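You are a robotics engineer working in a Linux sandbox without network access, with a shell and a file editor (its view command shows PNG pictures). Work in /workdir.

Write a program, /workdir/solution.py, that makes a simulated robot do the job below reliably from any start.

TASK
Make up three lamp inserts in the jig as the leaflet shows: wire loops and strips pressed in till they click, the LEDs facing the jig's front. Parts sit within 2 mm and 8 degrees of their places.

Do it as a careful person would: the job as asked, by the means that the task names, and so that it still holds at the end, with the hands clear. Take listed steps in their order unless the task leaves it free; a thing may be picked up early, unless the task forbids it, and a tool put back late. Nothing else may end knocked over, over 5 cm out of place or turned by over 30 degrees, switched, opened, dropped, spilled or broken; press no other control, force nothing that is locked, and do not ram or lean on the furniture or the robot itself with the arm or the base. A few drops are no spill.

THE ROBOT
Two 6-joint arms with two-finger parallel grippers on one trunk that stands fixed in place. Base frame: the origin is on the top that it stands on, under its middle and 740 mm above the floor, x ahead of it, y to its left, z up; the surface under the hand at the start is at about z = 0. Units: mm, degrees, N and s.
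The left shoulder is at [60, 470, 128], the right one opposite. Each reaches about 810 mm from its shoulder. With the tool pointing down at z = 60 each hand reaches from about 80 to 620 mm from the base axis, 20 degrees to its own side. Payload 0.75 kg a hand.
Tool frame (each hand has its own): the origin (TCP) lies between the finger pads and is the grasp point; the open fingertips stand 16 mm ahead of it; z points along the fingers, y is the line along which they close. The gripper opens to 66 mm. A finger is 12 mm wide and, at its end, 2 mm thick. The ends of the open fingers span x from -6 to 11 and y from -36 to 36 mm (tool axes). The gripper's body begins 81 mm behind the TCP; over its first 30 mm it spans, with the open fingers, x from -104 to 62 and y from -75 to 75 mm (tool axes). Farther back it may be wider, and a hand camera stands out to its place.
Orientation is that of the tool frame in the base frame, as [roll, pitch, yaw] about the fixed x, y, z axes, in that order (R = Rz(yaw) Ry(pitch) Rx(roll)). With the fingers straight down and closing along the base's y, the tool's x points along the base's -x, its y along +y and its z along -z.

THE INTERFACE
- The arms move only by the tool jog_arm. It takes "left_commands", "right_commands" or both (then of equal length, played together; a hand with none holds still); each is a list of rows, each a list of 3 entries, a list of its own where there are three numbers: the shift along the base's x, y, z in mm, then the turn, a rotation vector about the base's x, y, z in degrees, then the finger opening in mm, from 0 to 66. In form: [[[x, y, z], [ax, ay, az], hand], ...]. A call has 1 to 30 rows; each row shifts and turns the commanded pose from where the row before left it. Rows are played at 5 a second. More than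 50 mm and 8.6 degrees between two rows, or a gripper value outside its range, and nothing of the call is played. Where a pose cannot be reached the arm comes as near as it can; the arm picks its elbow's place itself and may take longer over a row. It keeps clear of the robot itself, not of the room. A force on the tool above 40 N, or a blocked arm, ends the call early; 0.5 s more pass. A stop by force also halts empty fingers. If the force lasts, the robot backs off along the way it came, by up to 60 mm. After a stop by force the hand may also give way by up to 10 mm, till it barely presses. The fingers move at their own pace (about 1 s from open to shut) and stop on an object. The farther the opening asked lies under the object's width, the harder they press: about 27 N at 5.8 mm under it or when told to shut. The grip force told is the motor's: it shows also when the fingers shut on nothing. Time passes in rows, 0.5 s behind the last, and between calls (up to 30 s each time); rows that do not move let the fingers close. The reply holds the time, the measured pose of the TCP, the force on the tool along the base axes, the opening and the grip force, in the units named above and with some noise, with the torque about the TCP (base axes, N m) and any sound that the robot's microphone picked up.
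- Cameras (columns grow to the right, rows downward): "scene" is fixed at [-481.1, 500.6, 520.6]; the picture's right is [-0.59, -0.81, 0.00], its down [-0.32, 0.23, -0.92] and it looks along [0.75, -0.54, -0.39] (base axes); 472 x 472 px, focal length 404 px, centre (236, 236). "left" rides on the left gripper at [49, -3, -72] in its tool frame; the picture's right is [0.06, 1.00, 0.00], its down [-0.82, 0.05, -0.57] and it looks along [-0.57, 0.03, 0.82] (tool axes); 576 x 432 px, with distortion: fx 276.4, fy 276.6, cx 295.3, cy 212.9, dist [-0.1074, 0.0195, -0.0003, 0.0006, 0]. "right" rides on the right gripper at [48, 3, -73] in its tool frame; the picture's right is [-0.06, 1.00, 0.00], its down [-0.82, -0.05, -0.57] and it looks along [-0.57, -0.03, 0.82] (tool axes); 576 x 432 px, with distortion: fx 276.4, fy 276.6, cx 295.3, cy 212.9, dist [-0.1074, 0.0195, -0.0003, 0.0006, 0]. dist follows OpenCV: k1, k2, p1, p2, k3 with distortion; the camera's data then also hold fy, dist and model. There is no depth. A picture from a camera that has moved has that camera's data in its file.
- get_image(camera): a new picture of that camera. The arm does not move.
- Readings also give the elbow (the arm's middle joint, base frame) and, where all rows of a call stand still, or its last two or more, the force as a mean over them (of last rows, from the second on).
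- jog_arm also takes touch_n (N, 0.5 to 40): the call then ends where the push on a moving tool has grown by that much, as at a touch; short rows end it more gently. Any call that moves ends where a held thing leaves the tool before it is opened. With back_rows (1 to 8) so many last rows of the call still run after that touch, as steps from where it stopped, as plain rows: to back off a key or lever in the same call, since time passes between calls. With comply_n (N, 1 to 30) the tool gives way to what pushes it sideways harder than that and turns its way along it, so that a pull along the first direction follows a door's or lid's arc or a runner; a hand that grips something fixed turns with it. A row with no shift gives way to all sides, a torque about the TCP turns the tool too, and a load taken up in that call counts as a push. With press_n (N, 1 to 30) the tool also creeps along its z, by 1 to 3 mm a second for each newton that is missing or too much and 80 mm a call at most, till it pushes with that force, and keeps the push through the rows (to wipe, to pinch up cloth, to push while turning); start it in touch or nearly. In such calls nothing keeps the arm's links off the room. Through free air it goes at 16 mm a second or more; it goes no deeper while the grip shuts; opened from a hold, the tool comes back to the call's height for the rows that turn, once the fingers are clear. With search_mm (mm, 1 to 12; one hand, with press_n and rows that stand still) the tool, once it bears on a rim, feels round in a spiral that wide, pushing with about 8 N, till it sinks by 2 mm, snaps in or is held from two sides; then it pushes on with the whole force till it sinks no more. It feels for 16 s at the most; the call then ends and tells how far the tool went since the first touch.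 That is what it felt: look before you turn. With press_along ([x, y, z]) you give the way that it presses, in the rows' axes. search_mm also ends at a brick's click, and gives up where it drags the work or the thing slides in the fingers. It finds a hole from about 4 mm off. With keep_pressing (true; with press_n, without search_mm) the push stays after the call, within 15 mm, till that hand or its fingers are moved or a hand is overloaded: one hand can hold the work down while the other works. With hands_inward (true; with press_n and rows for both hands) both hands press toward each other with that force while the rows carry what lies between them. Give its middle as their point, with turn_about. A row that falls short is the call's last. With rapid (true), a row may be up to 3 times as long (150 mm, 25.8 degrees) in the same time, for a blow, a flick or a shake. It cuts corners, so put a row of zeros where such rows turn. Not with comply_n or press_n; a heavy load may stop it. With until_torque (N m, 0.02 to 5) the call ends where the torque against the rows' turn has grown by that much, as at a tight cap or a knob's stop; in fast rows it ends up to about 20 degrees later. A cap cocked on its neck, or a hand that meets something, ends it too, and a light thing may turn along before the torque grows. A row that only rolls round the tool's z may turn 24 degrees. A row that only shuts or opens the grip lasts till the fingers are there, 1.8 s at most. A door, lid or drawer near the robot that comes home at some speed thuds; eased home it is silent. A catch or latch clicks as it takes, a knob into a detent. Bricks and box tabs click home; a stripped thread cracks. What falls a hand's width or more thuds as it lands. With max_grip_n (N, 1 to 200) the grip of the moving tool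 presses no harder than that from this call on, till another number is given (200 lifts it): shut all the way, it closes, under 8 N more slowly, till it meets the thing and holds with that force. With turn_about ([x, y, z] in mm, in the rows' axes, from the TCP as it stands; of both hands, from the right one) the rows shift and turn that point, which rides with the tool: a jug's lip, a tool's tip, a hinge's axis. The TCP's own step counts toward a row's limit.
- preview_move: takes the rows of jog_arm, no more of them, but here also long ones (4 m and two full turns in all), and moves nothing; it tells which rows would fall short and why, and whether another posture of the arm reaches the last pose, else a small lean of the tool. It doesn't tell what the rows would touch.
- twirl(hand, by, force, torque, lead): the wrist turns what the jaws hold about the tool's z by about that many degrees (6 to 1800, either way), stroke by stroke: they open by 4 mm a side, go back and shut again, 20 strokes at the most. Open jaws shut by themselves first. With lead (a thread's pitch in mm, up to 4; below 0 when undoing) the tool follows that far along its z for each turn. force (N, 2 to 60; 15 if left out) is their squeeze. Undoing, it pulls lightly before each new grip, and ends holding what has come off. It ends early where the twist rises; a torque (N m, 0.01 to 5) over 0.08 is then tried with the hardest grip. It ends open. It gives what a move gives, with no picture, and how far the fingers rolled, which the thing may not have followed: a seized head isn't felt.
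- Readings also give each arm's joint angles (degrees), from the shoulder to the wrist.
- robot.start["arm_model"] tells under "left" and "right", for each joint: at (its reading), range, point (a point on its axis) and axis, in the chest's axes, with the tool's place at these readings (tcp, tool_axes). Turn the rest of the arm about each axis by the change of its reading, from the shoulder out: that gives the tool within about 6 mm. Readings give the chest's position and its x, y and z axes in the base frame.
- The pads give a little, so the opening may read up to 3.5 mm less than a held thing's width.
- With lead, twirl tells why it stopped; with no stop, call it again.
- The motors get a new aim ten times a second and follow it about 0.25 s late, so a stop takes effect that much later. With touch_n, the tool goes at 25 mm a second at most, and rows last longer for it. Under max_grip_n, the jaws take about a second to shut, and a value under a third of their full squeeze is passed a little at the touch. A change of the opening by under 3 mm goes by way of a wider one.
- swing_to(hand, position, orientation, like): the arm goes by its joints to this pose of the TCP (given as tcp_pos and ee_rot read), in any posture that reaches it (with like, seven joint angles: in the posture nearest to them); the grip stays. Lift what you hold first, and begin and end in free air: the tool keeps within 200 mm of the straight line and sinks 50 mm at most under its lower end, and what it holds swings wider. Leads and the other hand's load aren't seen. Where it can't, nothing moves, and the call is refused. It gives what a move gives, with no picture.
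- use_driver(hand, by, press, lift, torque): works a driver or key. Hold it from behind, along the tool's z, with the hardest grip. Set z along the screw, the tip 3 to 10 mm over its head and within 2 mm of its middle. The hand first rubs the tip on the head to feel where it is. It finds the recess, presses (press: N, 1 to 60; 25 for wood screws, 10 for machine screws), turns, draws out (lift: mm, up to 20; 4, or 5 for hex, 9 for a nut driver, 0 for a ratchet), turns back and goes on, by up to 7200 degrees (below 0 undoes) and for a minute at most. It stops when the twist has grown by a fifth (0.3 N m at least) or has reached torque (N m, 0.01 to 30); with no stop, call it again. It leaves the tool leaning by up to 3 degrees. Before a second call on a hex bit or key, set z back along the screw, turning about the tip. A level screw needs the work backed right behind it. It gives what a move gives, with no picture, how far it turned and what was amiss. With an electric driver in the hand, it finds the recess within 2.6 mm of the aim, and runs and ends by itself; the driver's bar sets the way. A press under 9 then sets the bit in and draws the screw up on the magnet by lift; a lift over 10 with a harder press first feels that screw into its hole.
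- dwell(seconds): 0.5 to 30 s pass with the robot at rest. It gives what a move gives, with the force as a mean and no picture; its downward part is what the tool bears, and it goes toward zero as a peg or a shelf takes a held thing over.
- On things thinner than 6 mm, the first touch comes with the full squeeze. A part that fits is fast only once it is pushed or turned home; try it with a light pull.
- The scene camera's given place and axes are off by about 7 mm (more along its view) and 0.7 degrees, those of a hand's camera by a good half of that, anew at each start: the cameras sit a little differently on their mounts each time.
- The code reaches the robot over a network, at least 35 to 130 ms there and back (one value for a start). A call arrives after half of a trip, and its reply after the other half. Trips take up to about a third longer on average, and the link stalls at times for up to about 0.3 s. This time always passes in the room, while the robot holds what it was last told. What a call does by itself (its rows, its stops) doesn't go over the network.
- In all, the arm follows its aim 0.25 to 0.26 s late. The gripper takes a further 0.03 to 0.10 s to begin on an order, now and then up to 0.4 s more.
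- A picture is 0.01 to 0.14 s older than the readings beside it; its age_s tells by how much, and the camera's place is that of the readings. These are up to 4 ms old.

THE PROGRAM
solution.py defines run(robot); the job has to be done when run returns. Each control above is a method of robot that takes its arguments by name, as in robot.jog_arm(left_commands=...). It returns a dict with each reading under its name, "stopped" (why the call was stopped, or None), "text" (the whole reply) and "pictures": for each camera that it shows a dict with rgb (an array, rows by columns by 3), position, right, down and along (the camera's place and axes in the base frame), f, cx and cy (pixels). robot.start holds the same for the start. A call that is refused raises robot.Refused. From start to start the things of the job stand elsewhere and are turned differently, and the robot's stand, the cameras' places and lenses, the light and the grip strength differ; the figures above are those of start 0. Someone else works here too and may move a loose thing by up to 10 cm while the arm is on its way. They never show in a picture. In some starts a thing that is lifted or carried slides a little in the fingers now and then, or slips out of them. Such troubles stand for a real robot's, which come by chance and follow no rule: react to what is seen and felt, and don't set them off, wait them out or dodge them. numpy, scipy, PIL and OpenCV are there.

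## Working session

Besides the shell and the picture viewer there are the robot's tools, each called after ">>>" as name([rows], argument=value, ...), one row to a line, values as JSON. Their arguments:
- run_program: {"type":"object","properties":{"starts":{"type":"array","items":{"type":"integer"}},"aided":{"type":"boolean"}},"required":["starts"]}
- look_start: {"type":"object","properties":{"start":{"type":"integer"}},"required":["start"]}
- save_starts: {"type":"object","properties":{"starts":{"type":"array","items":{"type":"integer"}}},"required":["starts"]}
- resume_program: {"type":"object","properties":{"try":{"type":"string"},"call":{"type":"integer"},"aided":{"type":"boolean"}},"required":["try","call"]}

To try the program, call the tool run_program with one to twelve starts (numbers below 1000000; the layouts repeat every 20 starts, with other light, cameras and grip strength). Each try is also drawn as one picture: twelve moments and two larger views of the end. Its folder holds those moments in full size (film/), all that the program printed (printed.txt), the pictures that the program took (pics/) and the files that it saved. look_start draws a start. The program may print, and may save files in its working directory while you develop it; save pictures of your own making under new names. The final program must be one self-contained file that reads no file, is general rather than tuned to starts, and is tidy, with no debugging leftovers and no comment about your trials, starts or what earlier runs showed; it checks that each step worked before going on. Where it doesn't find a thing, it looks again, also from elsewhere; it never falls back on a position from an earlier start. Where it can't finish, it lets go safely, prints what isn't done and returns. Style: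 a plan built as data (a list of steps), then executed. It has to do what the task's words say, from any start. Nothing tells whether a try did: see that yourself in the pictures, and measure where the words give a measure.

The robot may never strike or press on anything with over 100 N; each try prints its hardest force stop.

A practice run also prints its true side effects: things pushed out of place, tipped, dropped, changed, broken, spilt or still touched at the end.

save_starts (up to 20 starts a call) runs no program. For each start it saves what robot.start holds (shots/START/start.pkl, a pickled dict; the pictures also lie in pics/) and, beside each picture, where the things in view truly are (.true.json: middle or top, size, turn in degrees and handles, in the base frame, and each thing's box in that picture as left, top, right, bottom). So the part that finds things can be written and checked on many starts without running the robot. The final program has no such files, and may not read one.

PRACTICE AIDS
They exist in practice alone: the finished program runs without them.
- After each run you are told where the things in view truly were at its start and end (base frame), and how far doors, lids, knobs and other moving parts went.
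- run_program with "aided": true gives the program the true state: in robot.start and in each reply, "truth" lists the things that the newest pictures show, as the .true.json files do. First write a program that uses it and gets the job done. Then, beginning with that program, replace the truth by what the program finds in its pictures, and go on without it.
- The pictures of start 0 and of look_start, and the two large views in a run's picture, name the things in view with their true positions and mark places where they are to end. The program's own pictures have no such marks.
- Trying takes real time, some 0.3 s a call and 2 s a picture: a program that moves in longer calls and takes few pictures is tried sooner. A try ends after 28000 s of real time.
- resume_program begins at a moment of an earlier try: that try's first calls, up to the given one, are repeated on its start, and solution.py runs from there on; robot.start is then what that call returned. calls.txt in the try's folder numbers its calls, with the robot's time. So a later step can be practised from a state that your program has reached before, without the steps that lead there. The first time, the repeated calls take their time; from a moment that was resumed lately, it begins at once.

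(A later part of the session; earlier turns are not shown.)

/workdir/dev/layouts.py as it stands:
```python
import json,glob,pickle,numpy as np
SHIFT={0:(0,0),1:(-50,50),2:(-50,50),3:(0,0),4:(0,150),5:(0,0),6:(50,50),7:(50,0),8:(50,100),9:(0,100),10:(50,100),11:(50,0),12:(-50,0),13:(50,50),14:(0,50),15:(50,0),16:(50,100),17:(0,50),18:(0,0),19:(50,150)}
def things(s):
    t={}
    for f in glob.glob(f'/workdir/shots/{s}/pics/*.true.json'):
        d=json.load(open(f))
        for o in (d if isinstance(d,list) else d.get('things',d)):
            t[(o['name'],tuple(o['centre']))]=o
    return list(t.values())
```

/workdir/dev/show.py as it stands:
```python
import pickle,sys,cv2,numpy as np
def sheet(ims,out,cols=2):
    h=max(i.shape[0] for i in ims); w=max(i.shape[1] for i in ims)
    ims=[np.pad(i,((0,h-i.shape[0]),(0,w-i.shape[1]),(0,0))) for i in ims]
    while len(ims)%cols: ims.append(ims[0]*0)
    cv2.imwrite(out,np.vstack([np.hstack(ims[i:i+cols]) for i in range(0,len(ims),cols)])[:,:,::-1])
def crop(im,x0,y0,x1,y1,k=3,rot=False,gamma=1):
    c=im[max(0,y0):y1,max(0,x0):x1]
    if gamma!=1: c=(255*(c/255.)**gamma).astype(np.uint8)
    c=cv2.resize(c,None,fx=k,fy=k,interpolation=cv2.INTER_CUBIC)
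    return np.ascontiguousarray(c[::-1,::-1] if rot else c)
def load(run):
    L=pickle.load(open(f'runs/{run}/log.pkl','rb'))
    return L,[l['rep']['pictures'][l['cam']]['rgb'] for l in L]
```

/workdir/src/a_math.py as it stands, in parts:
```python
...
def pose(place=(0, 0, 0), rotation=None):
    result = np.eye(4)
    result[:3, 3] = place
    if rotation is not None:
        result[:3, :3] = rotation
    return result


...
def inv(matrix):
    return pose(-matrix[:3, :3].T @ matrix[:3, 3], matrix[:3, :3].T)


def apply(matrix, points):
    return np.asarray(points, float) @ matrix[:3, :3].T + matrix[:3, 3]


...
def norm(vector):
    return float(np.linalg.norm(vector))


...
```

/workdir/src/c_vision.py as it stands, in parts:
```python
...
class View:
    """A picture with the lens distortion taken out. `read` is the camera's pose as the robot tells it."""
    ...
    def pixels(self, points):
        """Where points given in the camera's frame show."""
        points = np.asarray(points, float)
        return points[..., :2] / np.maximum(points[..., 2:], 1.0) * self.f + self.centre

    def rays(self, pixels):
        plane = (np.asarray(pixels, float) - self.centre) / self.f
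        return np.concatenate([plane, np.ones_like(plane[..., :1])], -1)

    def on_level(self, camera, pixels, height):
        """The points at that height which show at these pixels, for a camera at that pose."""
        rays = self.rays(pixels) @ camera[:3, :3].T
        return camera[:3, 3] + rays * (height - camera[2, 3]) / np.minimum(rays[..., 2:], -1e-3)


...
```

```bash
cd /workdir; cat > src/d_kinematics.py <<'E'


# ---------------------------------------------------------------- the arms' geometry

SHOULDER = {"left": np.array([60.0, 470.0, 128.0]), "right": np.array([60.0, -470.0, 128.0])}
ELBOW, FOREARM, HAND = np.array([60.0, 0.0, 300.0]), 300.0, 199.7
LOWEST, HIGHEST = np.array([-150, -95, 24, -165, 12, -168.0]), np.array([150, 66, 168, 165, 122, 168.0])


def about(axis, degrees):
    """Turns about one axis (0, 1 or 2) by an array of angles."""
    angle, first, second = np.radians(degrees), (axis + 1) % 3, (axis + 2) % 3
    result = np.zeros(np.shape(angle) + (4, 4))
    result[..., axis, axis] = result[..., 3, 3] = 1
    result[..., first, first] = result[..., second, second] = np.cos(angle)
    result[..., second, first], result[..., first, second] = np.sin(angle), -np.sin(angle)
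    return result


def links(side, joints):
    """The frames of the six links, the last one at the TCP, for one posture or an array of them."""
    frame, frames = pose(SHOULDER[side]), []
    for n, (step, axis) in enumerate(zip((0 * Z, 0 * Z, ELBOW, FOREARM * Z, 0 * Z, HAND * Z), (2, 1, 1, 2, 1, 2))):
        frame = frame @ pose(step) @ about(axis, np.asarray(joints)[..., n])
        frames.append(frame)
    return frames


def forward(side, joints):
    return links(side, joints)[-1]


def inverse(side, tool):
    """The joint angles, elbow up and wrist bent down, for one tool pose or an array of them."""
    wrist = tool[..., :3, 3] - HAND * tool[..., :3, 2] - SHOULDER[side]
    upper, crook = norm(ELBOW), np.arctan2(ELBOW[0], ELBOW[2])
    bend = np.arccos(np.clip((np.square(wrist).sum(-1) - upper ** 2 - FOREARM ** 2) / (2 * upper * FOREARM), -1, 1))
    lift = np.arctan2(np.hypot(wrist[..., 0], wrist[..., 1]), wrist[..., 2])
    lift = lift - np.arctan2(FOREARM * np.sin(bend), upper + FOREARM * np.cos(bend))
    arm = np.degrees([np.arctan2(wrist[..., 1], wrist[..., 0]), lift - crook, bend + crook])
    rest = np.swapaxes(about(2, arm[0]) @ about(1, arm[1] + arm[2]), -1, -2)[..., :3, :3] @ tool[..., :3, :3]
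    hand = np.degrees([np.arctan2(rest[..., 1, 2], rest[..., 0, 2]), np.arccos(np.clip(rest[..., 2, 2], -1, 1)),
                       np.arctan2(rest[..., 2, 1], -rest[..., 2, 0])])
    return np.moveaxis(np.concatenate([arm, hand]), 0, -1)


def jacobian(side, joints):
    """The TCP's shift (mm) and turn (degrees) along the base's axes for one degree of each joint."""
    frames = links(side, joints)
    axes = np.array([frame[:3, axis] for frame, axis in zip(frames, (2, 1, 1, 2, 1, 2))])
    levers = frames[-1][:3, 3] - np.array([frame[:3, 3] for frame in frames])
    return np.hstack([np.radians(np.cross(axes, levers)), axes]).T


def in_range(joints):
    """How far, in degrees, the joints are from the ends of the range that plans may use."""
    return np.minimum(joints - LOWEST, HIGHEST - joints).min(-1)
E
cat > /tmp/a.py <<'E'
exec(open('dev/tools.py').read()); exec(open('src/d_kinematics.py').read())
import matplotlib
E
python /tmp/a.py; cat > /tmp/a.py <<'E'
exec(open('dev/tools.py').read()); exec(open('src/d_kinematics.py').read())
rec=pickle.load(open('runs/006_start4/rec.pkl','rb'))
for h in('left','right'):
    m=-1 if h=='left' else 1
    C=np.array([np.delete(r['cmd'][h],2)*[m,1,1,m,1,m] for r in rec])
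    Q=np.array([inverse(h,pose(r['rep'][h+'_tcp_pos'],Rotation.from_euler('xyz',r['rep'][h+'_ee_rot'],degrees=True).as_matrix())) for r in rec])
    Qr=np.array([np.delete(r['rep'][h+'_joint angles'],2)*[m,1,1,m,1,m] for r in rec])
    print(h,Q[0],(Q-Qr).mean(0),(Q-Qr).std(0))
    T=np.array([jacobian(h,q).T@np.r_[np.array(r['rep'][h+'_ft_force'])*np.degrees(1)/1000,r['rep'][h+'_moment']] for q,r in zip(Q,rec)])
    E=C-Q
    for j in range(6):
        a,b=np.polyfit(E[:,j],T[:,j],1); res=T[:,j]-a*E[:,j]-b
        print(j,'k %.2f Nm/deg'%a,'zero at %.2f'%(-b/a),'res deg %.3f'%(res.std()/abs(a)),'range',E[:,j].min().round(2),E[:,j].max().round(2),'T',T[:,j].min().round(2),T[:,j].max().round(2))
    print(np.hstack([E,T])[:52:2])
print(rec[3]['rep']['text'])
E
python /tmp/a.py
```

```text
left [-58.52  -7.67 117.73  -0.77  63.86 -21.38] [-0.01 -0.09  0.11  0.02 -0.06 -0.06] [0.03 0.04 0.04 0.05 0.05 0.06]
0 k -0.63 Nm/deg zero at -0.42 res deg 0.263 range -0.85 0.17 T -0.56 0.52
1 k 0.23 Nm/deg zero at -0.04 res deg 2.320 range -0.21 1.1 T -1.03 1.21
2 k -3.70 Nm/deg zero at -0.23 res deg 0.170 range -1.03 0.51 T -2.66 3.01
3 k -0.40 Nm/deg zero at 0.69 res deg 0.336 range 0.06 1.35 T -0.39 0.35
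4 k 1.49 Nm/deg zero at -0.15 res deg 0.582 range -0.94 0.18 T -1.4 1.41
5 k -0.11 Nm/deg zero at -0.84 res deg 0.670 range -1.65 0.12 T -0.13 0.15
[[-0.06  0.84 -0.64  0.06 -0.27 -0.63 -0.03  0.48  2.55  0.17  1.34  0.1 ]
 [ 0.17  0.5  -0.17  0.52 -0.24  0.12 -0.23 -0.17 -1.03 -0.19 -0.48 -0.04]
 [-0.14  0.27  0.21  0.81 -0.46 -0.49 -0.04 -0.33 -1.61 -0.13 -0.78 -0.08]
 [-0.1   0.05  0.2   0.81 -0.35 -0.29  0.16 -0.1  -2.32 -0.   -1.36 -0.08]
 [-0.07 -0.16  0.28  0.89 -0.42 -0.32 -0.45  0.03 -2.13 -0.27 -1.33 -0.04]
 [-0.17 -0.12  0.19  1.06 -0.2  -0.7  -0.17 -0.02 -2.06 -0.22 -1.2  -0.13]
 [-0.32 -0.21  0.39  1.11 -0.47 -0.86 -0.02  0.17 -1.66 -0.11 -1.02 -0.07]
 [-0.18 -0.01  0.22  1.17 -0.3  -0.9  -0.39 -0.06 -1.84 -0.27 -1.05 -0.09]
 [-0.18  0.01  0.25  1.11 -0.49 -0.81 -0.31 -0.2  -2.08 -0.2  -1.11 -0.07]
 [-0.06 -0.18  0.4   1.03 -0.56 -0.56 -0.26 -0.17 -2.19 -0.15 -1.23 -0.07]
 [-0.12 -0.01  0.32  1.04 -0.4  -0.89 -0.26  0.01 -1.96 -0.15 -1.15 -0.11]
 [-0.54  0.31 -0.15  0.46 -0.17 -1.18  0.24  0.12 -0.03  0.25 -0.14  0.09]
 [-0.59  0.59 -0.54  0.5  -0.3  -0.96 -0.07  0.46  1.27  0.05  0.5   0.1 ]
 [-0.46  0.95 -1.    0.42  0.18 -0.76 -0.01  0.87  1.95 -0.    0.74  0.08]
 [-0.44  1.08 -1.03  0.37  0.11 -0.59  0.18  0.24  2.35  0.16  1.3   0.1 ]
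 [-0.52  0.86 -0.7   0.64 -0.2  -0.94 -0.06  0.77  2.4   0.02  1.09  0.05]
 [-0.6   0.89 -0.74  0.84 -0.26 -1.02  0.04  0.92  3.01 -0.    1.38 -0.02]
 [-0.6   0.72 -0.65  0.69 -0.23 -0.83 -0.08  0.73  2.57 -0.03  1.2   0.01]
 [-0.46  0.77 -0.74  0.68 -0.18 -0.75 -0.05  0.88  2.82 -0.    1.29 -0.04]
 [-0.49  0.96 -0.92  0.53  0.01 -0.75 -0.14  0.75  2.4  -0.07  1.09 -0.03]
 [-0.44  0.87 -0.64  0.08 -0.07 -0.62 -0.02  0.01  0.75  0.14  0.56  0.11]
 [-0.21  0.08  0.3   0.84 -0.47 -0.74 -0.35 -0.11 -2.41 -0.25 -1.4  -0.07]
 [-0.24  0.1   0.25  0.84 -0.44 -0.77 -0.1  -0.26 -2.04 -0.11 -1.09 -0.06]
 [-0.24  0.14  0.2   0.84 -0.42 -0.77 -0.22 -0.11 -1.75 -0.17 -0.98 -0.06]
 [-0.29  0.18  0.17  0.85 -0.44 -0.82 -0.2  -0.21 -1.93 -0.13 -1.05 -0.03]
 [-0.3   0.2   0.13  0.83 -0.42 -0.73  0.14  0.13 -1.51 -0.02 -0.94 -0.09]]
right [61.45 13.13 99.59  5.39 46.    2.01] [ 0.   -0.09  0.12 -0.01 -0.07  0.06] [0.03 0.04 0.05 0.06 0.05 0.08]
0 k -0.60 Nm/deg zero at 0.65 res deg 0.470 range 0.15 1.05 T -0.76 0.8
1 k -0.30 Nm/deg zero at 1.15 res deg 2.376 range -0.83 0.8 T -1.44 1.73
2 k -3.88 Nm/deg zero at -0.35 res deg 0.210 range -1.16 0.42 T -2.58 3.11
3 k -0.31 Nm/deg zero at -1.94 res deg 0.519 range -2.69 -1.31 T -0.36 0.37
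4 k 1.45 Nm/deg zero at -0.36 res deg 0.666 range -1.02 0.11 T -1.56 1.67
5 k -0.16 Nm/deg zero at 2.03 res deg 0.594 range 1.03 3.06 T -0.17 0.19
[[ 0.85  0.69 -1.05 -1.59  0.03  2.42  0.42  0.69  2.52 -0.13  1.34 -0.15]
 [ 0.44  0.44 -0.58 -1.74 -0.21  1.4  -0.08 -1.18 -0.99  0.08 -0.18  0.03]
 [ 0.38  0.15 -0.15 -2.13 -0.53  1.42  0.25 -0.33 -1.53  0.24 -0.83  0.11]
 [ 0.23 -0.09 -0.03 -1.8  -0.33  1.59  0.31 -0.67 -2.21  0.27 -1.13  0.12]
 [ 0.39 -0.37 -0.06 -1.96 -0.47  1.6   0.26 -0.09 -1.97  0.28 -1.13  0.15]
 [ 0.32 -0.54 -0.03 -2.3  -0.55  1.8   0.29  0.49 -1.88  0.3  -1.22  0.16]
 [ 0.33 -0.63  0.15 -1.89 -0.61  2.04 -0.51  0.29 -2.13 -0.11 -1.33  0.02]
 [ 0.28 -0.64  0.2  -2.23 -0.79  2.12  0.51  0.56 -1.97  0.19 -1.3   0.06]
 [ 0.39 -0.74  0.29 -2.6  -0.62  2.14  0.8  -0.01 -2.21  0.37 -1.26  0.15]
 [ 0.35 -0.74  0.34 -2.37 -1.02  2.22  0.18  0.59 -1.5   0.22 -1.15  0.16]
 [ 0.31 -0.74  0.33 -2.59 -0.86  2.05  0.72  0.08 -2.41  0.33 -1.43  0.15]
 [ 0.75 -0.35 -0.27 -2.33 -0.67  2.72 -0.08  0.9   0.26 -0.09 -0.15 -0.07]
 [ 0.87 -0.09 -0.6  -1.79 -0.41  2.32 -0.24  0.83  0.21 -0.25 -0.04 -0.15]
 [ 1.02  0.2  -0.71 -2.32 -0.53  2.49 -0.04  1.29  2.18 -0.04  0.91  0.  ]
 [ 0.88  0.55 -1.03 -1.93 -0.11  2.3   0.03  1.13  2.45 -0.04  1.14 -0.06]
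 [ 0.96  0.7  -0.84 -2.17 -0.38  2.38 -0.11  0.19  2.31 -0.1   1.32 -0.01]
 [ 0.89  0.7  -0.96 -1.84 -0.26  2.26 -0.2   0.7   2.51 -0.29  1.32 -0.15]
 [ 0.89  0.76 -0.99 -1.98 -0.25  2.24  0.27  0.61  2.63 -0.04  1.39 -0.04]
 [ 0.99  0.57 -0.88 -1.93 -0.19  2.14 -0.22  0.21  2.13 -0.16  1.22 -0.03]
 [ 0.83  0.76 -1.09 -1.31  0.11  1.86 -0.24  0.32  1.71 -0.27  0.93 -0.14]
 [ 0.76  0.64 -0.82 -1.52 -0.11  1.99 -0.14 -0.13  1.7  -0.27  1.04 -0.14]
 [ 0.59 -0.65  0.07 -2.1  -0.63  1.81  0.14  0.44 -2.38  0.23 -1.56  0.15]
 [ 0.61 -0.61  0.01 -2.18 -0.62  1.98 -0.06  0.43 -2.    0.16 -1.32  0.14]
 [ 0.62 -0.6  -0.01 -2.18 -0.61  1.99  0.27  0.36 -2.06  0.25 -1.31  0.14]
 [ 0.62 -0.58  0.02 -2.18 -0.66  1.99  0.26  0.46 -1.62  0.25 -1.09  0.13]
 [ 0.58 -0.55  0.01 -2.01 -0.67  1.82  0.01  0.5  -1.74  0.19 -1.21  0.14]]
time_s: 7.8
left_tcp_pos: [233.0, 193.5, 132.3]
left_ee_rot: [-177.3, 6.6, 142.8]
left_ft_force: [0.7, -4.1, 1.4]
left_moment: [0.08, 0.13, 0.11]
left_gripper_width: 65.9
left_finger_force: 0.2
left_joint angles: [57.9, -7.6, 0.0, 117.6, 0.2, 62.9, 20.4]
left_elbow: [70.1, 452.9, 432.9]
right_tcp_pos: [279.7, -44.7, 106.4]
right_ee_rot: [174.8, 21.6, -123.8]
right_ft_force: [-1.9, -0.7, -1.1]
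right_moment: [0.02, 0.08, -0.04]
right_gripper_width: 65.9
right_finger_force: 0.1
right_joint angles: [61.3, 13.2, 0.0, 99.3, 4.7, 45.6, 1.4]
right_elbow: [120.9, -358.9, 406.1]
left joints allow a turn about the tool's z of: [190.0, -150.0]
right joints allow a turn about the tool's z of: [170.0, -170.0]
chest position: [0.0, 0.0, 128.2]
chest axes: [[1.0, 0.0, 0.0], [0.0, 1.0, 0.0], [0.0, 0.0, 1.0]]Traceback (most recent call last):
  File "/tmp/a.py", line 2, in <module>
    import matplotlib
ModuleNotFoundError: No module named 'matplotlib'
```

```bash
cd /workdir; cat > /tmp/a.py <<'E'
exec(open('dev/tools.py').read()); exec(open('src/d_kinematics.py').read())
rec=pickle.load(open('runs/006_start4/rec.pkl','rb'))
for h in('left','right'):
    m=-1 if h=='left' else 1
    C=np.array([np.delete(r['cmd'][h],2)*[m,1,1,m,1,m] for r in rec])
    Q=np.array([inverse(h,pose(r['rep'][h+'_tcp_pos'],Rotation.from_euler('xyz',r['rep'][h+'_ee_rot'],degrees=True).as_matrix())) for r in rec])
    W=np.array([np.r_[r['rep'][h+'_ft_force'],r['rep'][h+'_moment']] for r in rec])
    E=C-Q; E-=E.mean(0)
    A=np.c_[E,np.ones(len(E))]
    K,res,_,_=np.linalg.lstsq(A,W,rcond=None); print(h,'W = E K\n',K,'\nres',np.sqrt(res/len(W)), W.std(0))
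    J=jacobian(h,Q.mean(0)); Jv=J[:3]*np.degrees(1)/1000; Jw=J[3:]
    print('Jv^T F\n',K[:6,:3]@Jv,'\nJw^T M\n',K[:6,3:]@Jw)
    A=np.c_[W,np.ones(len(E))]
    K,res,_,_=np.linalg.lstsq(A,E,rcond=None); print('res',np.sqrt(res/len(W)), E.std(0))
    print(np.hstack([C-C[41],Q-Q[41],W])[40:80])
E
python /tmp/a.py
```

```text
left W = E K
 [[-1.2  -1.37  0.07  0.01  0.08 -0.03]
 [-3.39  4.51  1.45 -0.11 -0.07  0.  ]
 [ 4.34 -6.07  4.45 -0.02 -0.   -0.  ]
 [-1.31 -0.9  -0.15 -0.06  0.14  0.23]
 [ 2.69 -3.2   1.7  -0.15 -0.09 -0.04]
 [-0.26 -0.51  0.4  -0.    0.04  0.17]
 [ 0.64 -1.07 -0.23  0.02  0.02  0.01]] 
res [0.74 1.06 0.67 0.05 0.05 0.03] [2.54 4.16 1.77 0.07 0.09 0.08]
Jv^T F
 [[-0.58 -0.02 -0.16 -0.3  -0.1   0.  ]
 [-0.07 -0.5   1.24 -0.06  1.06  0.  ]
 [ 0.03 -1.44 -3.65  0.09 -1.62  0.  ]
 [-0.52  0.05  0.04 -0.27 -0.01  0.  ]
 [ 0.12 -0.55 -1.79  0.1  -0.87  0.  ]
 [-0.17 -0.13 -0.21 -0.08 -0.07  0.  ]] 
Jw^T M
 [[-0.03  0.05  0.05 -0.05  0.05  0.02]
 [ 0.   -0.13 -0.13 -0.   -0.13 -0.01]
 [-0.   -0.02 -0.02 -0.01 -0.02 -0.  ]
 [ 0.23  0.03  0.03 -0.22  0.03 -0.25]
 [-0.04 -0.17 -0.17  0.01 -0.18  0.03]
 [ 0.17  0.02  0.02 -0.1   0.03 -0.18]]
res [0.15 0.14 0.15 0.17 0.18 0.27] [0.2  0.38 0.47 0.28 0.23 0.32]
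[[-2.    1.4  -2.   -4.    4.   -4.   -1.8   0.56 -1.03 -2.88  3.51 -4.12 -1.    2.2   0.2   0.1   0.   -0.11]
 [ 0.    0.    0.    0.    0.    0.    0.    0.    0.    0.    0.    0.    3.   -5.9   0.5   0.05  0.11  0.11]
 [ 0.    0.    0.    0.    0.    0.   -0.02 -0.05  0.03  0.37 -0.09 -0.    3.3  -6.9   0.8   0.06  0.13  0.06]
 [ 0.    0.    0.    0.    0.    0.   -0.01 -0.06  0.05  0.36 -0.09  0.01  2.8  -4.9   1.1   0.09  0.1   0.07]
 [ 0.    0.    0.    0.    0.    0.   -0.   -0.07  0.08  0.36 -0.11  0.02  3.   -5.1   1.2   0.06  0.12  0.05]
 [ 0.    0.    0.    0.    0.    0.    0.01 -0.09  0.09  0.36 -0.12  0.03  3.8  -6.    0.9   0.08  0.11  0.07]
 [ 0.    0.    0.    0.    0.    0.    0.01 -0.11  0.13  0.36 -0.14  0.02  2.4  -4.9   0.7   0.06  0.1   0.06]
 [ 0.    0.    0.    0.    0.    0.    0.02 -0.12  0.15  0.36 -0.14  0.04  2.3  -4.7   0.9   0.07  0.12  0.05]
 [ 0.    0.    0.    0.    0.    0.    0.05 -0.15  0.16  0.35 -0.12  0.08  2.7  -5.    1.    0.05  0.1   0.02]
 [ 0.    0.    0.    0.    0.    0.    0.05 -0.15  0.18  0.37 -0.14 -0.03  2.3  -5.3  -0.2   0.09  0.13  0.07]
 [ 0.    0.    0.    0.    0.    0.    0.06 -0.17  0.2   0.37 -0.14 -0.02  3.2  -4.3   0.    0.06  0.11  0.09]
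 [ 0.    0.    0.    0.    0.    0.    0.06 -0.17  0.2   0.37 -0.14 -0.02  1.9  -3.9   0.8   0.05  0.13  0.05]
 [-0.1  -0.07 -0.08  0.86  0.58 -2.09  0.02 -0.17  0.21  1.17  0.18 -1.95  3.7  -4.7   0.4   0.    0.1  -0.06]
 [-0.1  -0.07 -0.08  0.86  0.58 -2.09  0.01 -0.19  0.24  1.34  0.11 -2.14  3.6  -3.7   1.4   0.08  0.09 -0.02]
 [-0.76 -0.39  0.5  -0.07 -3.72  0.35 -0.56 -0.4   0.37  0.68 -3.34 -0.05  4.4  -5.3   0.4   0.11  0.    0.06]
 [-0.76 -0.39  0.5  -0.07 -3.72  0.35 -0.56 -0.36  0.33  0.68 -3.34 -0.06  3.9  -5.3   1.3   0.18  0.03  0.06]
 [ 1.   -0.41  0.25 -0.66  1.67  0.21  0.94 -0.43  0.41 -0.32  1.29  0.08  3.4  -4.7   0.1  -0.08 -0.05  0.02]
 [ 1.   -0.41  0.25 -0.66  1.67  0.21  0.98 -0.46  0.42 -0.13  1.37  0.12  3.3  -3.5  -0.3  -0.09 -0.06 -0.07]
 [-1.09 -0.37 -0.72 -0.15 -1.19  1.47 -0.88 -0.48  0.18  0.37 -1.25  1.15 -1.4   2.   -3.4   0.04  0.1   0.11]
 [-1.09 -0.37 -0.72 -0.15 -1.19  1.47 -0.88 -0.45  0.1   0.38 -1.3   1.24 -0.5   1.4  -2.5   0.07  0.14  0.12]
 [ 0.37  0.12  0.17  0.25  0.87 -0.34  0.26 -0.49  0.17  0.84  0.56 -0.25  0.2  -1.3   1.4  -0.1  -0.04 -0.04]
 [ 0.37  0.12  0.17  0.25  0.87 -0.34  0.33 -0.48  0.17  0.76  0.73 -0.14 -0.7  -2.    1.7  -0.05 -0.09  0.01]
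 [-0.28 -0.37 -0.63 -2.39 -2.01 -2.42  0.04 -0.48  0.1  -1.4  -1.94 -2.61  1.1  -1.   -2.1   0.15  0.02 -0.09]
 [-0.28 -0.37 -0.63 -2.39 -2.01 -2.42  0.03 -0.52  0.1  -1.39 -2.23 -2.61  1.6  -2.8  -2.6   0.08 -0.03 -0.03]
 [-1.08  0.44  0.25 -2.33  3.14 -2.88 -0.89 -0.63  0.32 -1.53  2.72 -2.89  1.7  -1.1   1.8  -0.03 -0.06 -0.05]
 [-1.08  0.44  0.25 -2.33  3.14 -2.88 -0.86 -0.57  0.28 -1.58  3.11 -2.84  1.1  -0.5   2.2  -0.08 -0.05 -0.05]
 [-1.05  0.2   0.   -1.05 -2.06 -0.63 -0.85 -0.52  0.31 -0.76 -2.14 -0.97  0.4  -0.7   1.5   0.01  0.11  0.09]
 [-1.05  0.2   0.   -1.05 -2.06 -0.63 -0.85 -0.5   0.3  -0.72 -2.25 -0.99  0.3  -1.7   1.3   0.05  0.13  0.09]
 [-0.34  0.39  0.53  0.7  -1.87 -2.78 -0.63 -0.6   0.73  1.26 -2.22 -2.51  0.9  -1.8   2.5   0.04  0.07 -0.08]
 [-0.34  0.39  0.53  0.7  -1.87 -2.78 -0.58 -0.63  0.8   1.27 -2.26 -2.58  0.5  -1.2   2.1   0.    0.04 -0.03]
 [ 0.4   0.18 -1.27 -2.11  1.01  3.53  0.53 -0.55 -0.05 -1.63  0.37  3.31 -3.4   4.   -2.5  -0.02 -0.07  0.07]
 [ 0.4   0.18 -1.27 -2.11  1.01  3.53  0.54 -0.53 -0.1  -1.75  0.47  3.28 -2.7   2.9  -1.7  -0.07 -0.09  0.06]
 [-0.04  0.38  0.49 -2.92 -2.11  1.06  0.33 -0.41  0.32 -2.13 -1.91  1.27  1.2  -0.1   3.1   0.1  -0.01 -0.06]
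 [-0.04  0.38  0.49 -2.92 -2.11  1.06  0.35 -0.4   0.37 -2.22 -2.    1.24  1.5  -1.2   3.1   0.14 -0.04 -0.1 ]
 [-0.75  0.03 -0.15  1.01 -0.6   1.75 -0.13 -0.41  0.41  1.06 -0.97  1.71  0.4  -0.4  -1.   -0.08  0.03  0.12]
 [-0.75  0.03 -0.15  1.01 -0.6   1.75 -0.15 -0.42  0.42  1.15 -0.95  1.74  0.6   0.7   0.1  -0.05  0.02  0.09]
 [ 1.02  0.35 -1.04  1.21  2.7   0.46  1.02 -0.41  0.08  1.49  2.39  0.91 -3.2   3.8  -2.6  -0.11 -0.01 -0.1 ]
 [ 1.02  0.35 -1.04  1.21  2.7   0.46  1.01 -0.45  0.11  1.52  2.31  0.88 -3.4   3.2  -2.8  -0.13 -0.03 -0.04]
 [-1.26 -0.24 -0.2  -1.65  0.26  0.94 -1.   -0.46  0.08 -0.87  0.58  0.82  1.4  -0.2  -1.    0.15 -0.01  0.02]
 [-1.26 -0.24 -0.2  -1.65  0.26  0.94 -1.04 -0.43  0.05 -0.87  0.58  0.78  0.4  -0.2  -0.1   0.14  0.03 -0.04]]
right W = E K
 [[ 1.05 -0.09  0.5  -0.06  0.01 -0.04]
 [-3.24 -5.9   2.26  0.06 -0.03  0.04]
 [ 4.14  7.65  3.67 -0.01  0.03 -0.02]
 [ 0.66 -0.94 -0.32 -0.03 -0.17  0.22]
 [ 2.44  5.56  1.69  0.07 -0.05 -0.05]
 [ 0.32 -0.46 -0.23 -0.02 -0.12  0.2 ]
 [ 0.74  1.37 -0.8  -0.01  0.01 -0.  ]] 
res [0.97 1.38 0.73 0.06 0.06 0.04] [2.66 5.16 1.47 0.07 0.1  0.1 ]
Jv^T F
 [[-0.46 -0.25 -0.31 -0.12 -0.13  0.  ]
 [-0.05 -0.95  1.21 -0.03  1.04  0.  ]
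 [ 0.09 -1.95 -3.93  0.07 -1.88  0.  ]
 [-0.5   0.16  0.26 -0.14  0.11  0.  ]
 [ 0.3  -0.94 -2.42  0.11 -1.23  0.  ]
 [-0.25  0.12  0.15 -0.07  0.06  0.  ]] 
Jw^T M
 [[-0.04  0.05  0.05 -0.    0.05  0.03]
 [ 0.04 -0.07 -0.07 -0.01 -0.06 -0.03]
 [-0.02  0.02  0.02  0.03  0.02  0.03]
 [ 0.22 -0.06 -0.06 -0.23 -0.05 -0.27]
 [-0.05 -0.08 -0.08  0.01 -0.09  0.04]
 [ 0.2  -0.04 -0.04 -0.19 -0.04 -0.23]]
res [0.2  0.14 0.18 0.24 0.21 0.3 ] [0.25 0.49 0.44 0.3  0.25 0.4 ]
[[ 2.    1.4  -2.    4.    4.    4.    1.81  0.07 -1.05  3.34  3.35  3.77 -2.5  -6.    0.3   0.06 -0.17  0.09]
 [ 0.    0.    0.    0.    0.    0.    0.    0.    0.    0.    0.    0.    4.9   7.5  -1.7  -0.03  0.16 -0.08]
 [ 0.    0.    0.    0.    0.    0.   -0.01 -0.04  0.07 -0.08 -0.12 -0.05  4.3   8.6  -1.2  -0.03  0.13 -0.12]
 [ 0.    0.    0.    0.    0.    0.   -0.04 -0.05  0.09  0.   -0.13 -0.22  3.9   7.4  -1.   -0.06  0.17 -0.08]
 [ 0.    0.    0.    0.    0.    0.   -0.04 -0.08  0.12 -0.   -0.14 -0.22  4.    7.2  -1.1  -0.04  0.13 -0.11]
 [ 0.    0.    0.    0.    0.    0.   -0.04 -0.09  0.14  0.   -0.14 -0.23  3.7   7.3   0.5  -0.08  0.16 -0.11]
 [ 0.    0.    0.    0.    0.    0.   -0.04 -0.09  0.14  0.   -0.14 -0.23  3.4   7.6  -0.9  -0.07  0.13 -0.12]
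 [ 0.    0.    0.    0.    0.    0.   -0.05 -0.11  0.15  0.01 -0.13 -0.24  2.7   7.1  -0.1  -0.03  0.14 -0.08]
 [ 0.    0.    0.    0.    0.    0.   -0.04 -0.11  0.11  0.   -0.09 -0.23  2.8   6.4  -1.1  -0.03  0.13 -0.1 ]
 [ 0.    0.    0.    0.    0.    0.    0.01 -0.12  0.11 -0.18 -0.09 -0.05  3.9   6.7  -1.3  -0.05  0.1  -0.09]
 [ 0.    0.    0.    0.    0.    0.   -0.   -0.14  0.12 -0.17 -0.08 -0.06  3.5   6.6  -1.3   0.01  0.12 -0.1 ]
 [ 0.    0.    0.    0.    0.    0.   -0.01 -0.15  0.14 -0.17 -0.09 -0.07  3.2   6.6  -1.6  -0.08  0.12 -0.07]
 [ 0.1  -0.07 -0.08 -0.86  0.58  2.09 -0.03 -0.23  0.26 -0.84  0.35  1.24  3.5   4.4  -3.3   0.04 -0.11  0.1 ]
 [ 0.1  -0.07 -0.08 -0.86  0.58  2.09 -0.03 -0.24  0.25 -0.84  0.37  1.24  3.2   4.9  -1.6   0.01 -0.12  0.12]
 [ 0.76 -0.39  0.5   0.07 -3.72 -0.35  0.32 -0.5   0.79 -0.2  -4.09 -0.28  3.8   7.9  -0.7  -0.1  -0.01 -0.05]
 [ 0.76 -0.39  0.5   0.07 -3.72 -0.35  0.33 -0.52  0.81 -0.13 -4.18 -0.42  4.9   7.1  -0.9  -0.11  0.06 -0.08]
 [-1.   -0.41  0.25  0.66  1.67 -0.21 -0.96 -0.58  0.88  0.25  1.21 -0.39  1.8   2.8  -3.   -0.02 -0.09  0.  ]
 [-1.   -0.41  0.25  0.66  1.67 -0.21 -0.95 -0.67  0.83  0.24  1.25 -0.37  1.8   4.6  -2.9   0.04 -0.1   0.  ]
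 [ 1.09 -0.37 -0.72  0.15 -1.19 -1.47  0.89 -0.72  0.48 -0.18 -1.45 -1.27  0.5  -1.   -3.   -0.04  0.1  -0.09]
 [ 1.09 -0.37 -0.72  0.15 -1.19 -1.47  0.88 -0.71  0.12 -0.03 -1.38 -1.56 -0.7  -1.2  -3.3   0.03 -0.05 -0.09]
 [-0.37  0.12  0.17 -0.25  0.87  0.34 -0.14 -0.73  0.16 -0.53  0.77 -0.18  1.7   2.6   0.7   0.06 -0.02  0.07]
 [-0.37  0.12  0.17 -0.25  0.87  0.34 -0.14 -0.76  0.23 -0.53  0.74 -0.19  1.7   2.7   0.9   0.07 -0.05  0.08]
 [ 0.28 -0.37 -0.63  2.39 -2.01  2.42 -0.18 -0.76  0.15  2.15 -1.85  1.67 -0.7  -2.4  -2.6  -0.17  0.01  0.08]
 [ 0.28 -0.37 -0.63  2.39 -2.01  2.42 -0.19 -0.75  0.1   2.15 -1.8   1.67  0.2  -2.5  -2.4  -0.14 -0.03  0.15]
 [ 1.08  0.44  0.25  2.33  3.14  2.88  0.68 -0.78  0.36  1.84  2.52  2.66  1.7   1.    2.8   0.05 -0.08  0.08]
 [ 1.08  0.44  0.25  2.33  3.14  2.88  0.68 -0.75  0.48  1.86  2.58  2.65  1.3   1.9   1.2   0.05 -0.04  0.14]
 [ 1.05  0.2   0.    1.05 -2.06  0.63  0.7  -0.76  0.51  1.3  -2.29  0.39  1.4   1.1   0.5  -0.06  0.1  -0.1 ]
 [ 1.05  0.2   0.    1.05 -2.06  0.63  0.74 -0.75  0.51  1.2  -2.39  0.41  1.1   0.3   0.5  -0.07  0.14 -0.07]
 [ 0.34  0.39  0.53 -0.7  -1.87  2.78  0.34 -0.72  0.48 -0.19 -2.    1.48 -0.2   0.8   2.    0.01  0.02  0.08]
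 [ 0.34  0.39  0.53 -0.7  -1.87  2.78  0.32 -0.71  0.63 -0.41 -2.26  1.54  1.4   0.3   1.9  -0.14  0.07  0.09]
 [-0.4   0.18 -1.27  2.11  1.01 -3.53 -0.22 -0.68 -0.39  1.67  0.69 -3.14 -3.2  -3.9  -2.    0.07 -0.02 -0.07]
 [-0.4   0.18 -1.27  2.11  1.01 -3.53 -0.24 -0.7  -0.57  1.76  0.89 -3.11 -4.1  -5.5  -1.8   0.02 -0.07 -0.11]
 [ 0.04  0.38  0.49  2.92 -2.11 -1.06 -0.23 -0.7   0.36  2.49 -2.   -1.7   0.8   1.6   1.5  -0.15 -0.03  0.1 ]
 [ 0.04  0.38  0.49  2.92 -2.11 -1.06 -0.17 -0.66  0.46  2.34 -2.17 -1.35  2.3   1.6   1.4  -0.16 -0.03  0.13]
 [ 0.75  0.03 -0.15 -1.01 -0.6  -1.75  0.44 -0.7   0.48 -1.13 -0.69 -1.41 -1.5  -4.1  -2.5   0.09  0.07 -0.1 ]
 [ 0.75  0.03 -0.15 -1.01 -0.6  -1.75  0.42 -0.69  0.44 -1.23 -0.67 -1.63 -1.5  -2.   -2.1   0.03  0.1  -0.08]
 [-1.02  0.35 -1.04 -1.21  2.7  -0.46 -0.74 -0.67  0.05 -1.48  2.2  -0.88 -1.9  -2.9  -3.6   0.02 -0.07  0.12]
 [-1.02  0.35 -1.04 -1.21  2.7  -0.46 -0.76 -0.69 -0.12 -1.43  2.4  -0.75 -2.9  -5.1  -2.1   0.09 -0.05  0.09]
 [ 1.26 -0.24 -0.2   1.65  0.26 -0.94  1.   -0.67  0.04  1.25 -0.14 -1.02  2.6   6.3   1.   -0.08  0.   -0.06]
 [ 1.26 -0.24 -0.2   1.65  0.26 -0.94  1.01 -0.67  0.05  1.33 -0.25 -0.98  3.    6.5   1.   -0.13  0.01 -0.03]]
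```

```bash
cd /workdir; cat > src/e_room.py <<'E'


# ---------------------------------------------------------------- room to move

def box(x0, x1, y0, y1, z0, z1):
    """A box is the pose of its middle, with its half sizes in the last row."""
    result = pose(((x0 + x1) / 2, (y0 + y1) / 2, (z0 + z1) / 2))
    result[3, :3] = (x1 - x0) / 2, (y1 - y0) / 2, (z1 - z0) / 2
    return result


def placed(at, boxes):
    """Boxes as they stand when their frame is at that pose, or at each of an array of poses."""
    boxes = np.reshape(boxes, (-1, 4, 4))
    frames = boxes.copy()
    frames[:, 3, :3] = 0
    result = at[..., None, :, :] @ frames
    result[..., 3, :3] = boxes[:, 3, :3]
    return result


def gaps(first, second):
    """The widest gap along any separating axis between each box of one array and its partner in the other."""
    back = np.swapaxes(first[:, :3, :3], 1, 2)
    r, t = back @ second[:, :3, :3], back @ (second[:, :3, 3:] - first[:, :3, 3:])
    size, a, b = np.abs(r), first[:, 3, :3, None], second[:, 3:, :3]
    faces = np.maximum((np.abs(t) - a - (size * b).sum(2, keepdims=True)).max((1, 2)),
                       (np.abs((r * t).sum(1)) - b[:, 0] - (size * a).sum(1)).max(1))
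    i, j = [1, 2, 0], [2, 0, 1]
    edges = (np.abs(t[:, j] * r[:, i] - t[:, i] * r[:, j]) - a[:, i] * size[:, j] - a[:, j] * size[:, i]
             - b[..., i] * size[..., j] - b[..., j] * size[..., i] - 1e-3)
    return np.maximum(faces, (edges / np.sqrt(np.maximum(1 - r * r, 1e-4))).max((1, 2)))


def arm_boxes(side, joints, opening=66.0, load=()):
    """The boxes of an arm and of what it holds, in one posture or in each of an array of them."""
    half = opening / 2
    parts = {1: [box(-24, 24, -24, 24, 60, 270), box(-25, 88, -52, 52, 262, 328)],
             2: [box(-24, 24, -52, 52, -25, 60), box(-20, 20, -24, 24, 60, 150), box(-40, 24, -26, 26, 150, 200)],
             3: [box(-22, 22, -32, 32, -100, 18)],
             4: [box(-42, 22, -32, 32, 0, 70)],
             5: [box(-24, 24, -40, 40, -130, -100), box(-28, 28, -75, 75, -102, -78), box(-106, -24, -26, 26, -142, -78),
                 box(24, 64, -14, 14, -100, -68), box(-22, 30, -half - 24, half + 24, -78, -45),
                 box(-17, 19, -half - 17, half + 17, -45, -22), box(-10, 12, -half - 9, half + 9, -22, 0), *load]}
    frames = links(side, joints)
    return np.concatenate([placed(frames[n], boxes) for n, boxes in parts.items()], -3)
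E
cat >> dev/tools.py <<'E'
for f in ('src/d_kinematics.py','src/e_room.py','dev/layouts.py'): exec(open('/workdir/'+f).read())
def tcp_of(rep,h): return pose(rep[h+'_tcp_pos'],Rotation.from_euler('xyz',rep[h+'_ee_rot'],degrees=True).as_matrix())
def draw_boxes(v,cam,boxes,k=2,im=None,col=(255,255,0),gam=1.0):
    if im is None: im=cv2.resize((np.clip(v.image,0,1)**gam*255).astype(np.uint8),None,fx=k,fy=k,interpolation=cv2.INTER_CUBIC)
    for b in boxes:
        c=np.array(list(itertools.product((-1,1),repeat=3)))*b[3,:3]@b[:3,:3].T+b[:3,3]; c=apply(inv(cam),c)
        for i in range(8):
            for d in(1,2,4):
                if not i&d:
                    p=np.linspace(c[i],c[i+d],12); p=p[p[:,2]>20]
                    if len(p)>1: cv2.polylines(im,[(v.pixels(p)*k+(k-1)/2).astype(np.int32)],False,col,1,cv2.LINE_AA)
    return im
E
cat > /tmp/a.py <<'E'
exec(open('dev/tools.py').read())
ims=[]
for s in (0,4,7,9):
    st=pickle.load(open(f'shots/{s}/start.pkl','rb')); v=View(st['pictures']['scene'])
    B=np.concatenate([arm_boxes(h,inverse(h,tcp_of(st,h))) for h in('left','right')])
    ims.append(draw_boxes(v,v.read,B,2)[:700])
sheet(ims,'view/a.png',2)
E
python /tmp/a.py
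```

```text
(no output)
```

View /workdir/view/a.png

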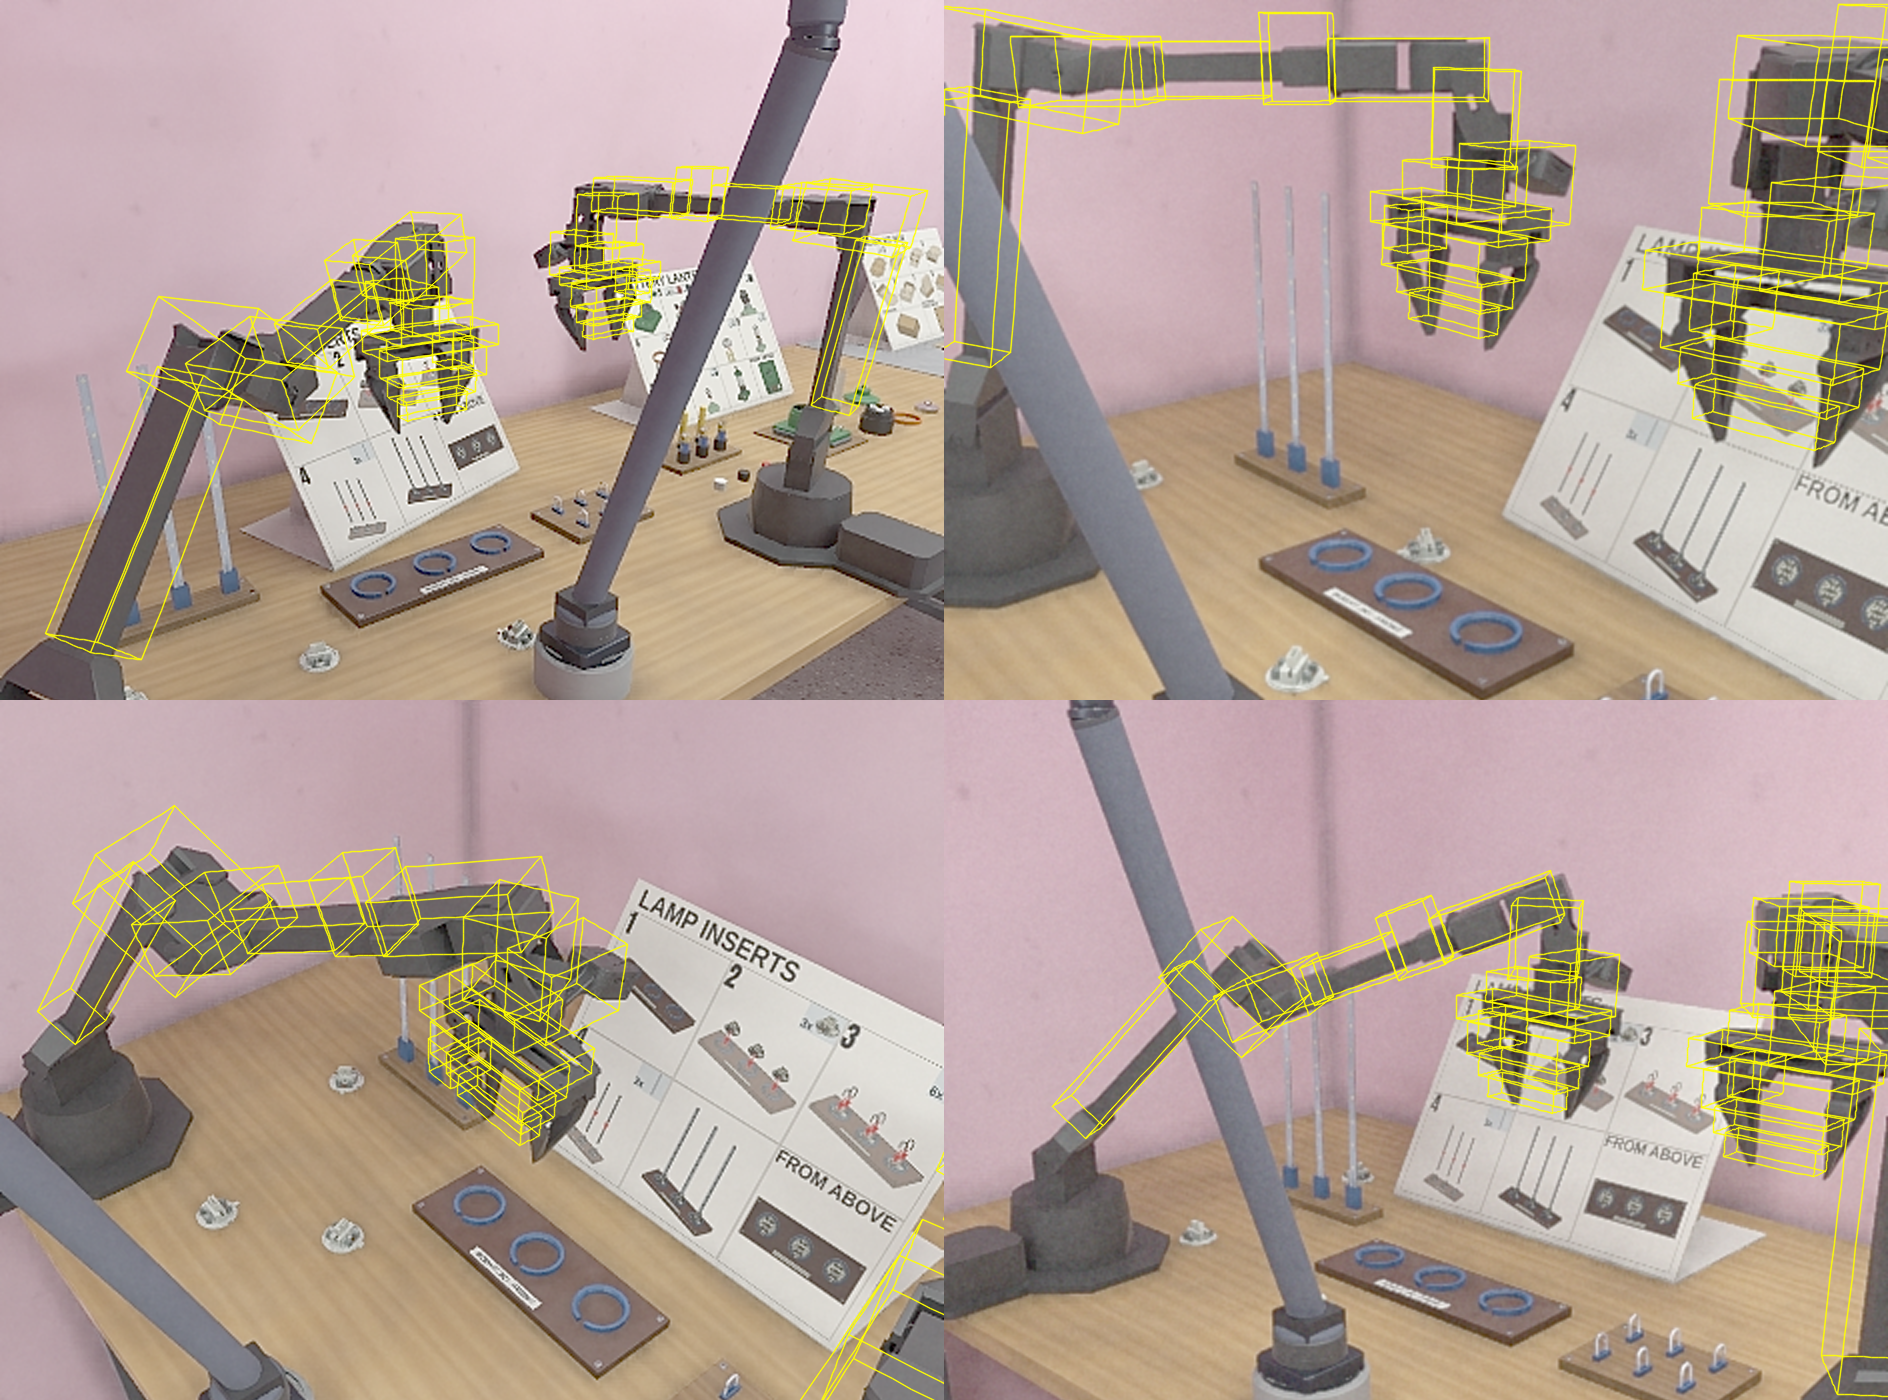

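```bash
cd /workdir; cat > /tmp/a.py <<'E'
exec(open('dev/tools.py').read())
V={s:View(pickle.load(open(f'shots/{s}/start.pkl','rb'))['pictures']['scene']) for s in range(20)}
def tri(obs):
    A=np.zeros((3,3));b=np.zeros(3)
    for s,p in obs:
        v=V[s]; d=v.read[:3,:3]@v.rays(p); d/=norm(d); P=np.eye(3)-np.outer(d,d); A+=P; b+=P@v.read[:3,3]
    x=np.linalg.solve(A,b); return x,[V[s].pixels(apply(inv(V[s].read),x))-p for s,p in obs]
print('top',tri([(0,(407,22)),(9,(76,14)),(5,(137,42))]))
print('foot',tri([(0,(293,296)),(9,(185,305)),(5,(205,302)),(4,(133,350)),(3,(122,298))]))
for s,p in [(4,(205,182)),(9,(200,207)),(7,(232,112)),(8,(222,160)),(5,(180,215))]: print('corner',s,V[s].on_level(V[s].read,np.array(p),0))
for s,p in [(0,(60,268)),(1,(100,215)),(6,(250,165)),(2,(250,188)),(3,(200,190))]: print('back',s,V[s].on_level(V[s].read,np.array(p),0))
for s,p in [(0,(300,420)),(5,(200,375)),(9,(200,385)),(8,(80,350)),(7,(80,360))]: print('front',s,V[s].on_level(V[s].read,np.array(p),0))
ims=[]
for s in (0,5,7,9):
    v=V[s]
    B=np.concatenate([[box(-46,46,-46,46,0,100),box(-45,165,365,575,0,14),box(-10,130,400,540,0,90),box(-45,165,-575,-365,0,14),box(-10,130,-540,-400,0,90),box(-240,-45,395,545,0,70),box(-240,-45,-545,-395,0,70)]])
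    ims.append(draw_boxes(v,v.read,B,2)[200:])
sheet(ims,'view/a.png',2)
E
python /tmp/a.py
```

```text
top (array([-151.57,    8.74,  568.02]), [array([-2.66, -0.08]), array([-8.13, -4.48]), array([6.71, 4.22])])
foot (array([11.02,  6.28, 97.72]), [array([-0.42,  0.36]), array([-10.49,   0.55]), array([ 4.88, -2.18]), array([-2.02, -3.87]), array([7.09, 3.99])])
corner 4 [705.3 762.2   0. ]
corner 9 [707.63 679.51   0.  ]
corner 7 [703.57 574.05   0.  ]
corner 8 [727.17 705.67   0.  ]
corner 5 [713.51 561.45   0.  ]
back 0 [612.44 312.35   0.  ]
back 1 [758.94 827.84   0.  ]
back 6 [523.79 781.33   0.  ]
back 2 [245.49 691.41   0.  ]
back 3 [573.93 520.71   0.  ]
front 0 [-155.08  139.08    0.  ]
front 5 [-93.73 -34.45   0.  ]
front 9 [-23.56 -90.15   0.  ]
front 8 [-63.27  70.95   0.  ]
front 7 [-50.88  63.73   0.  ]
```

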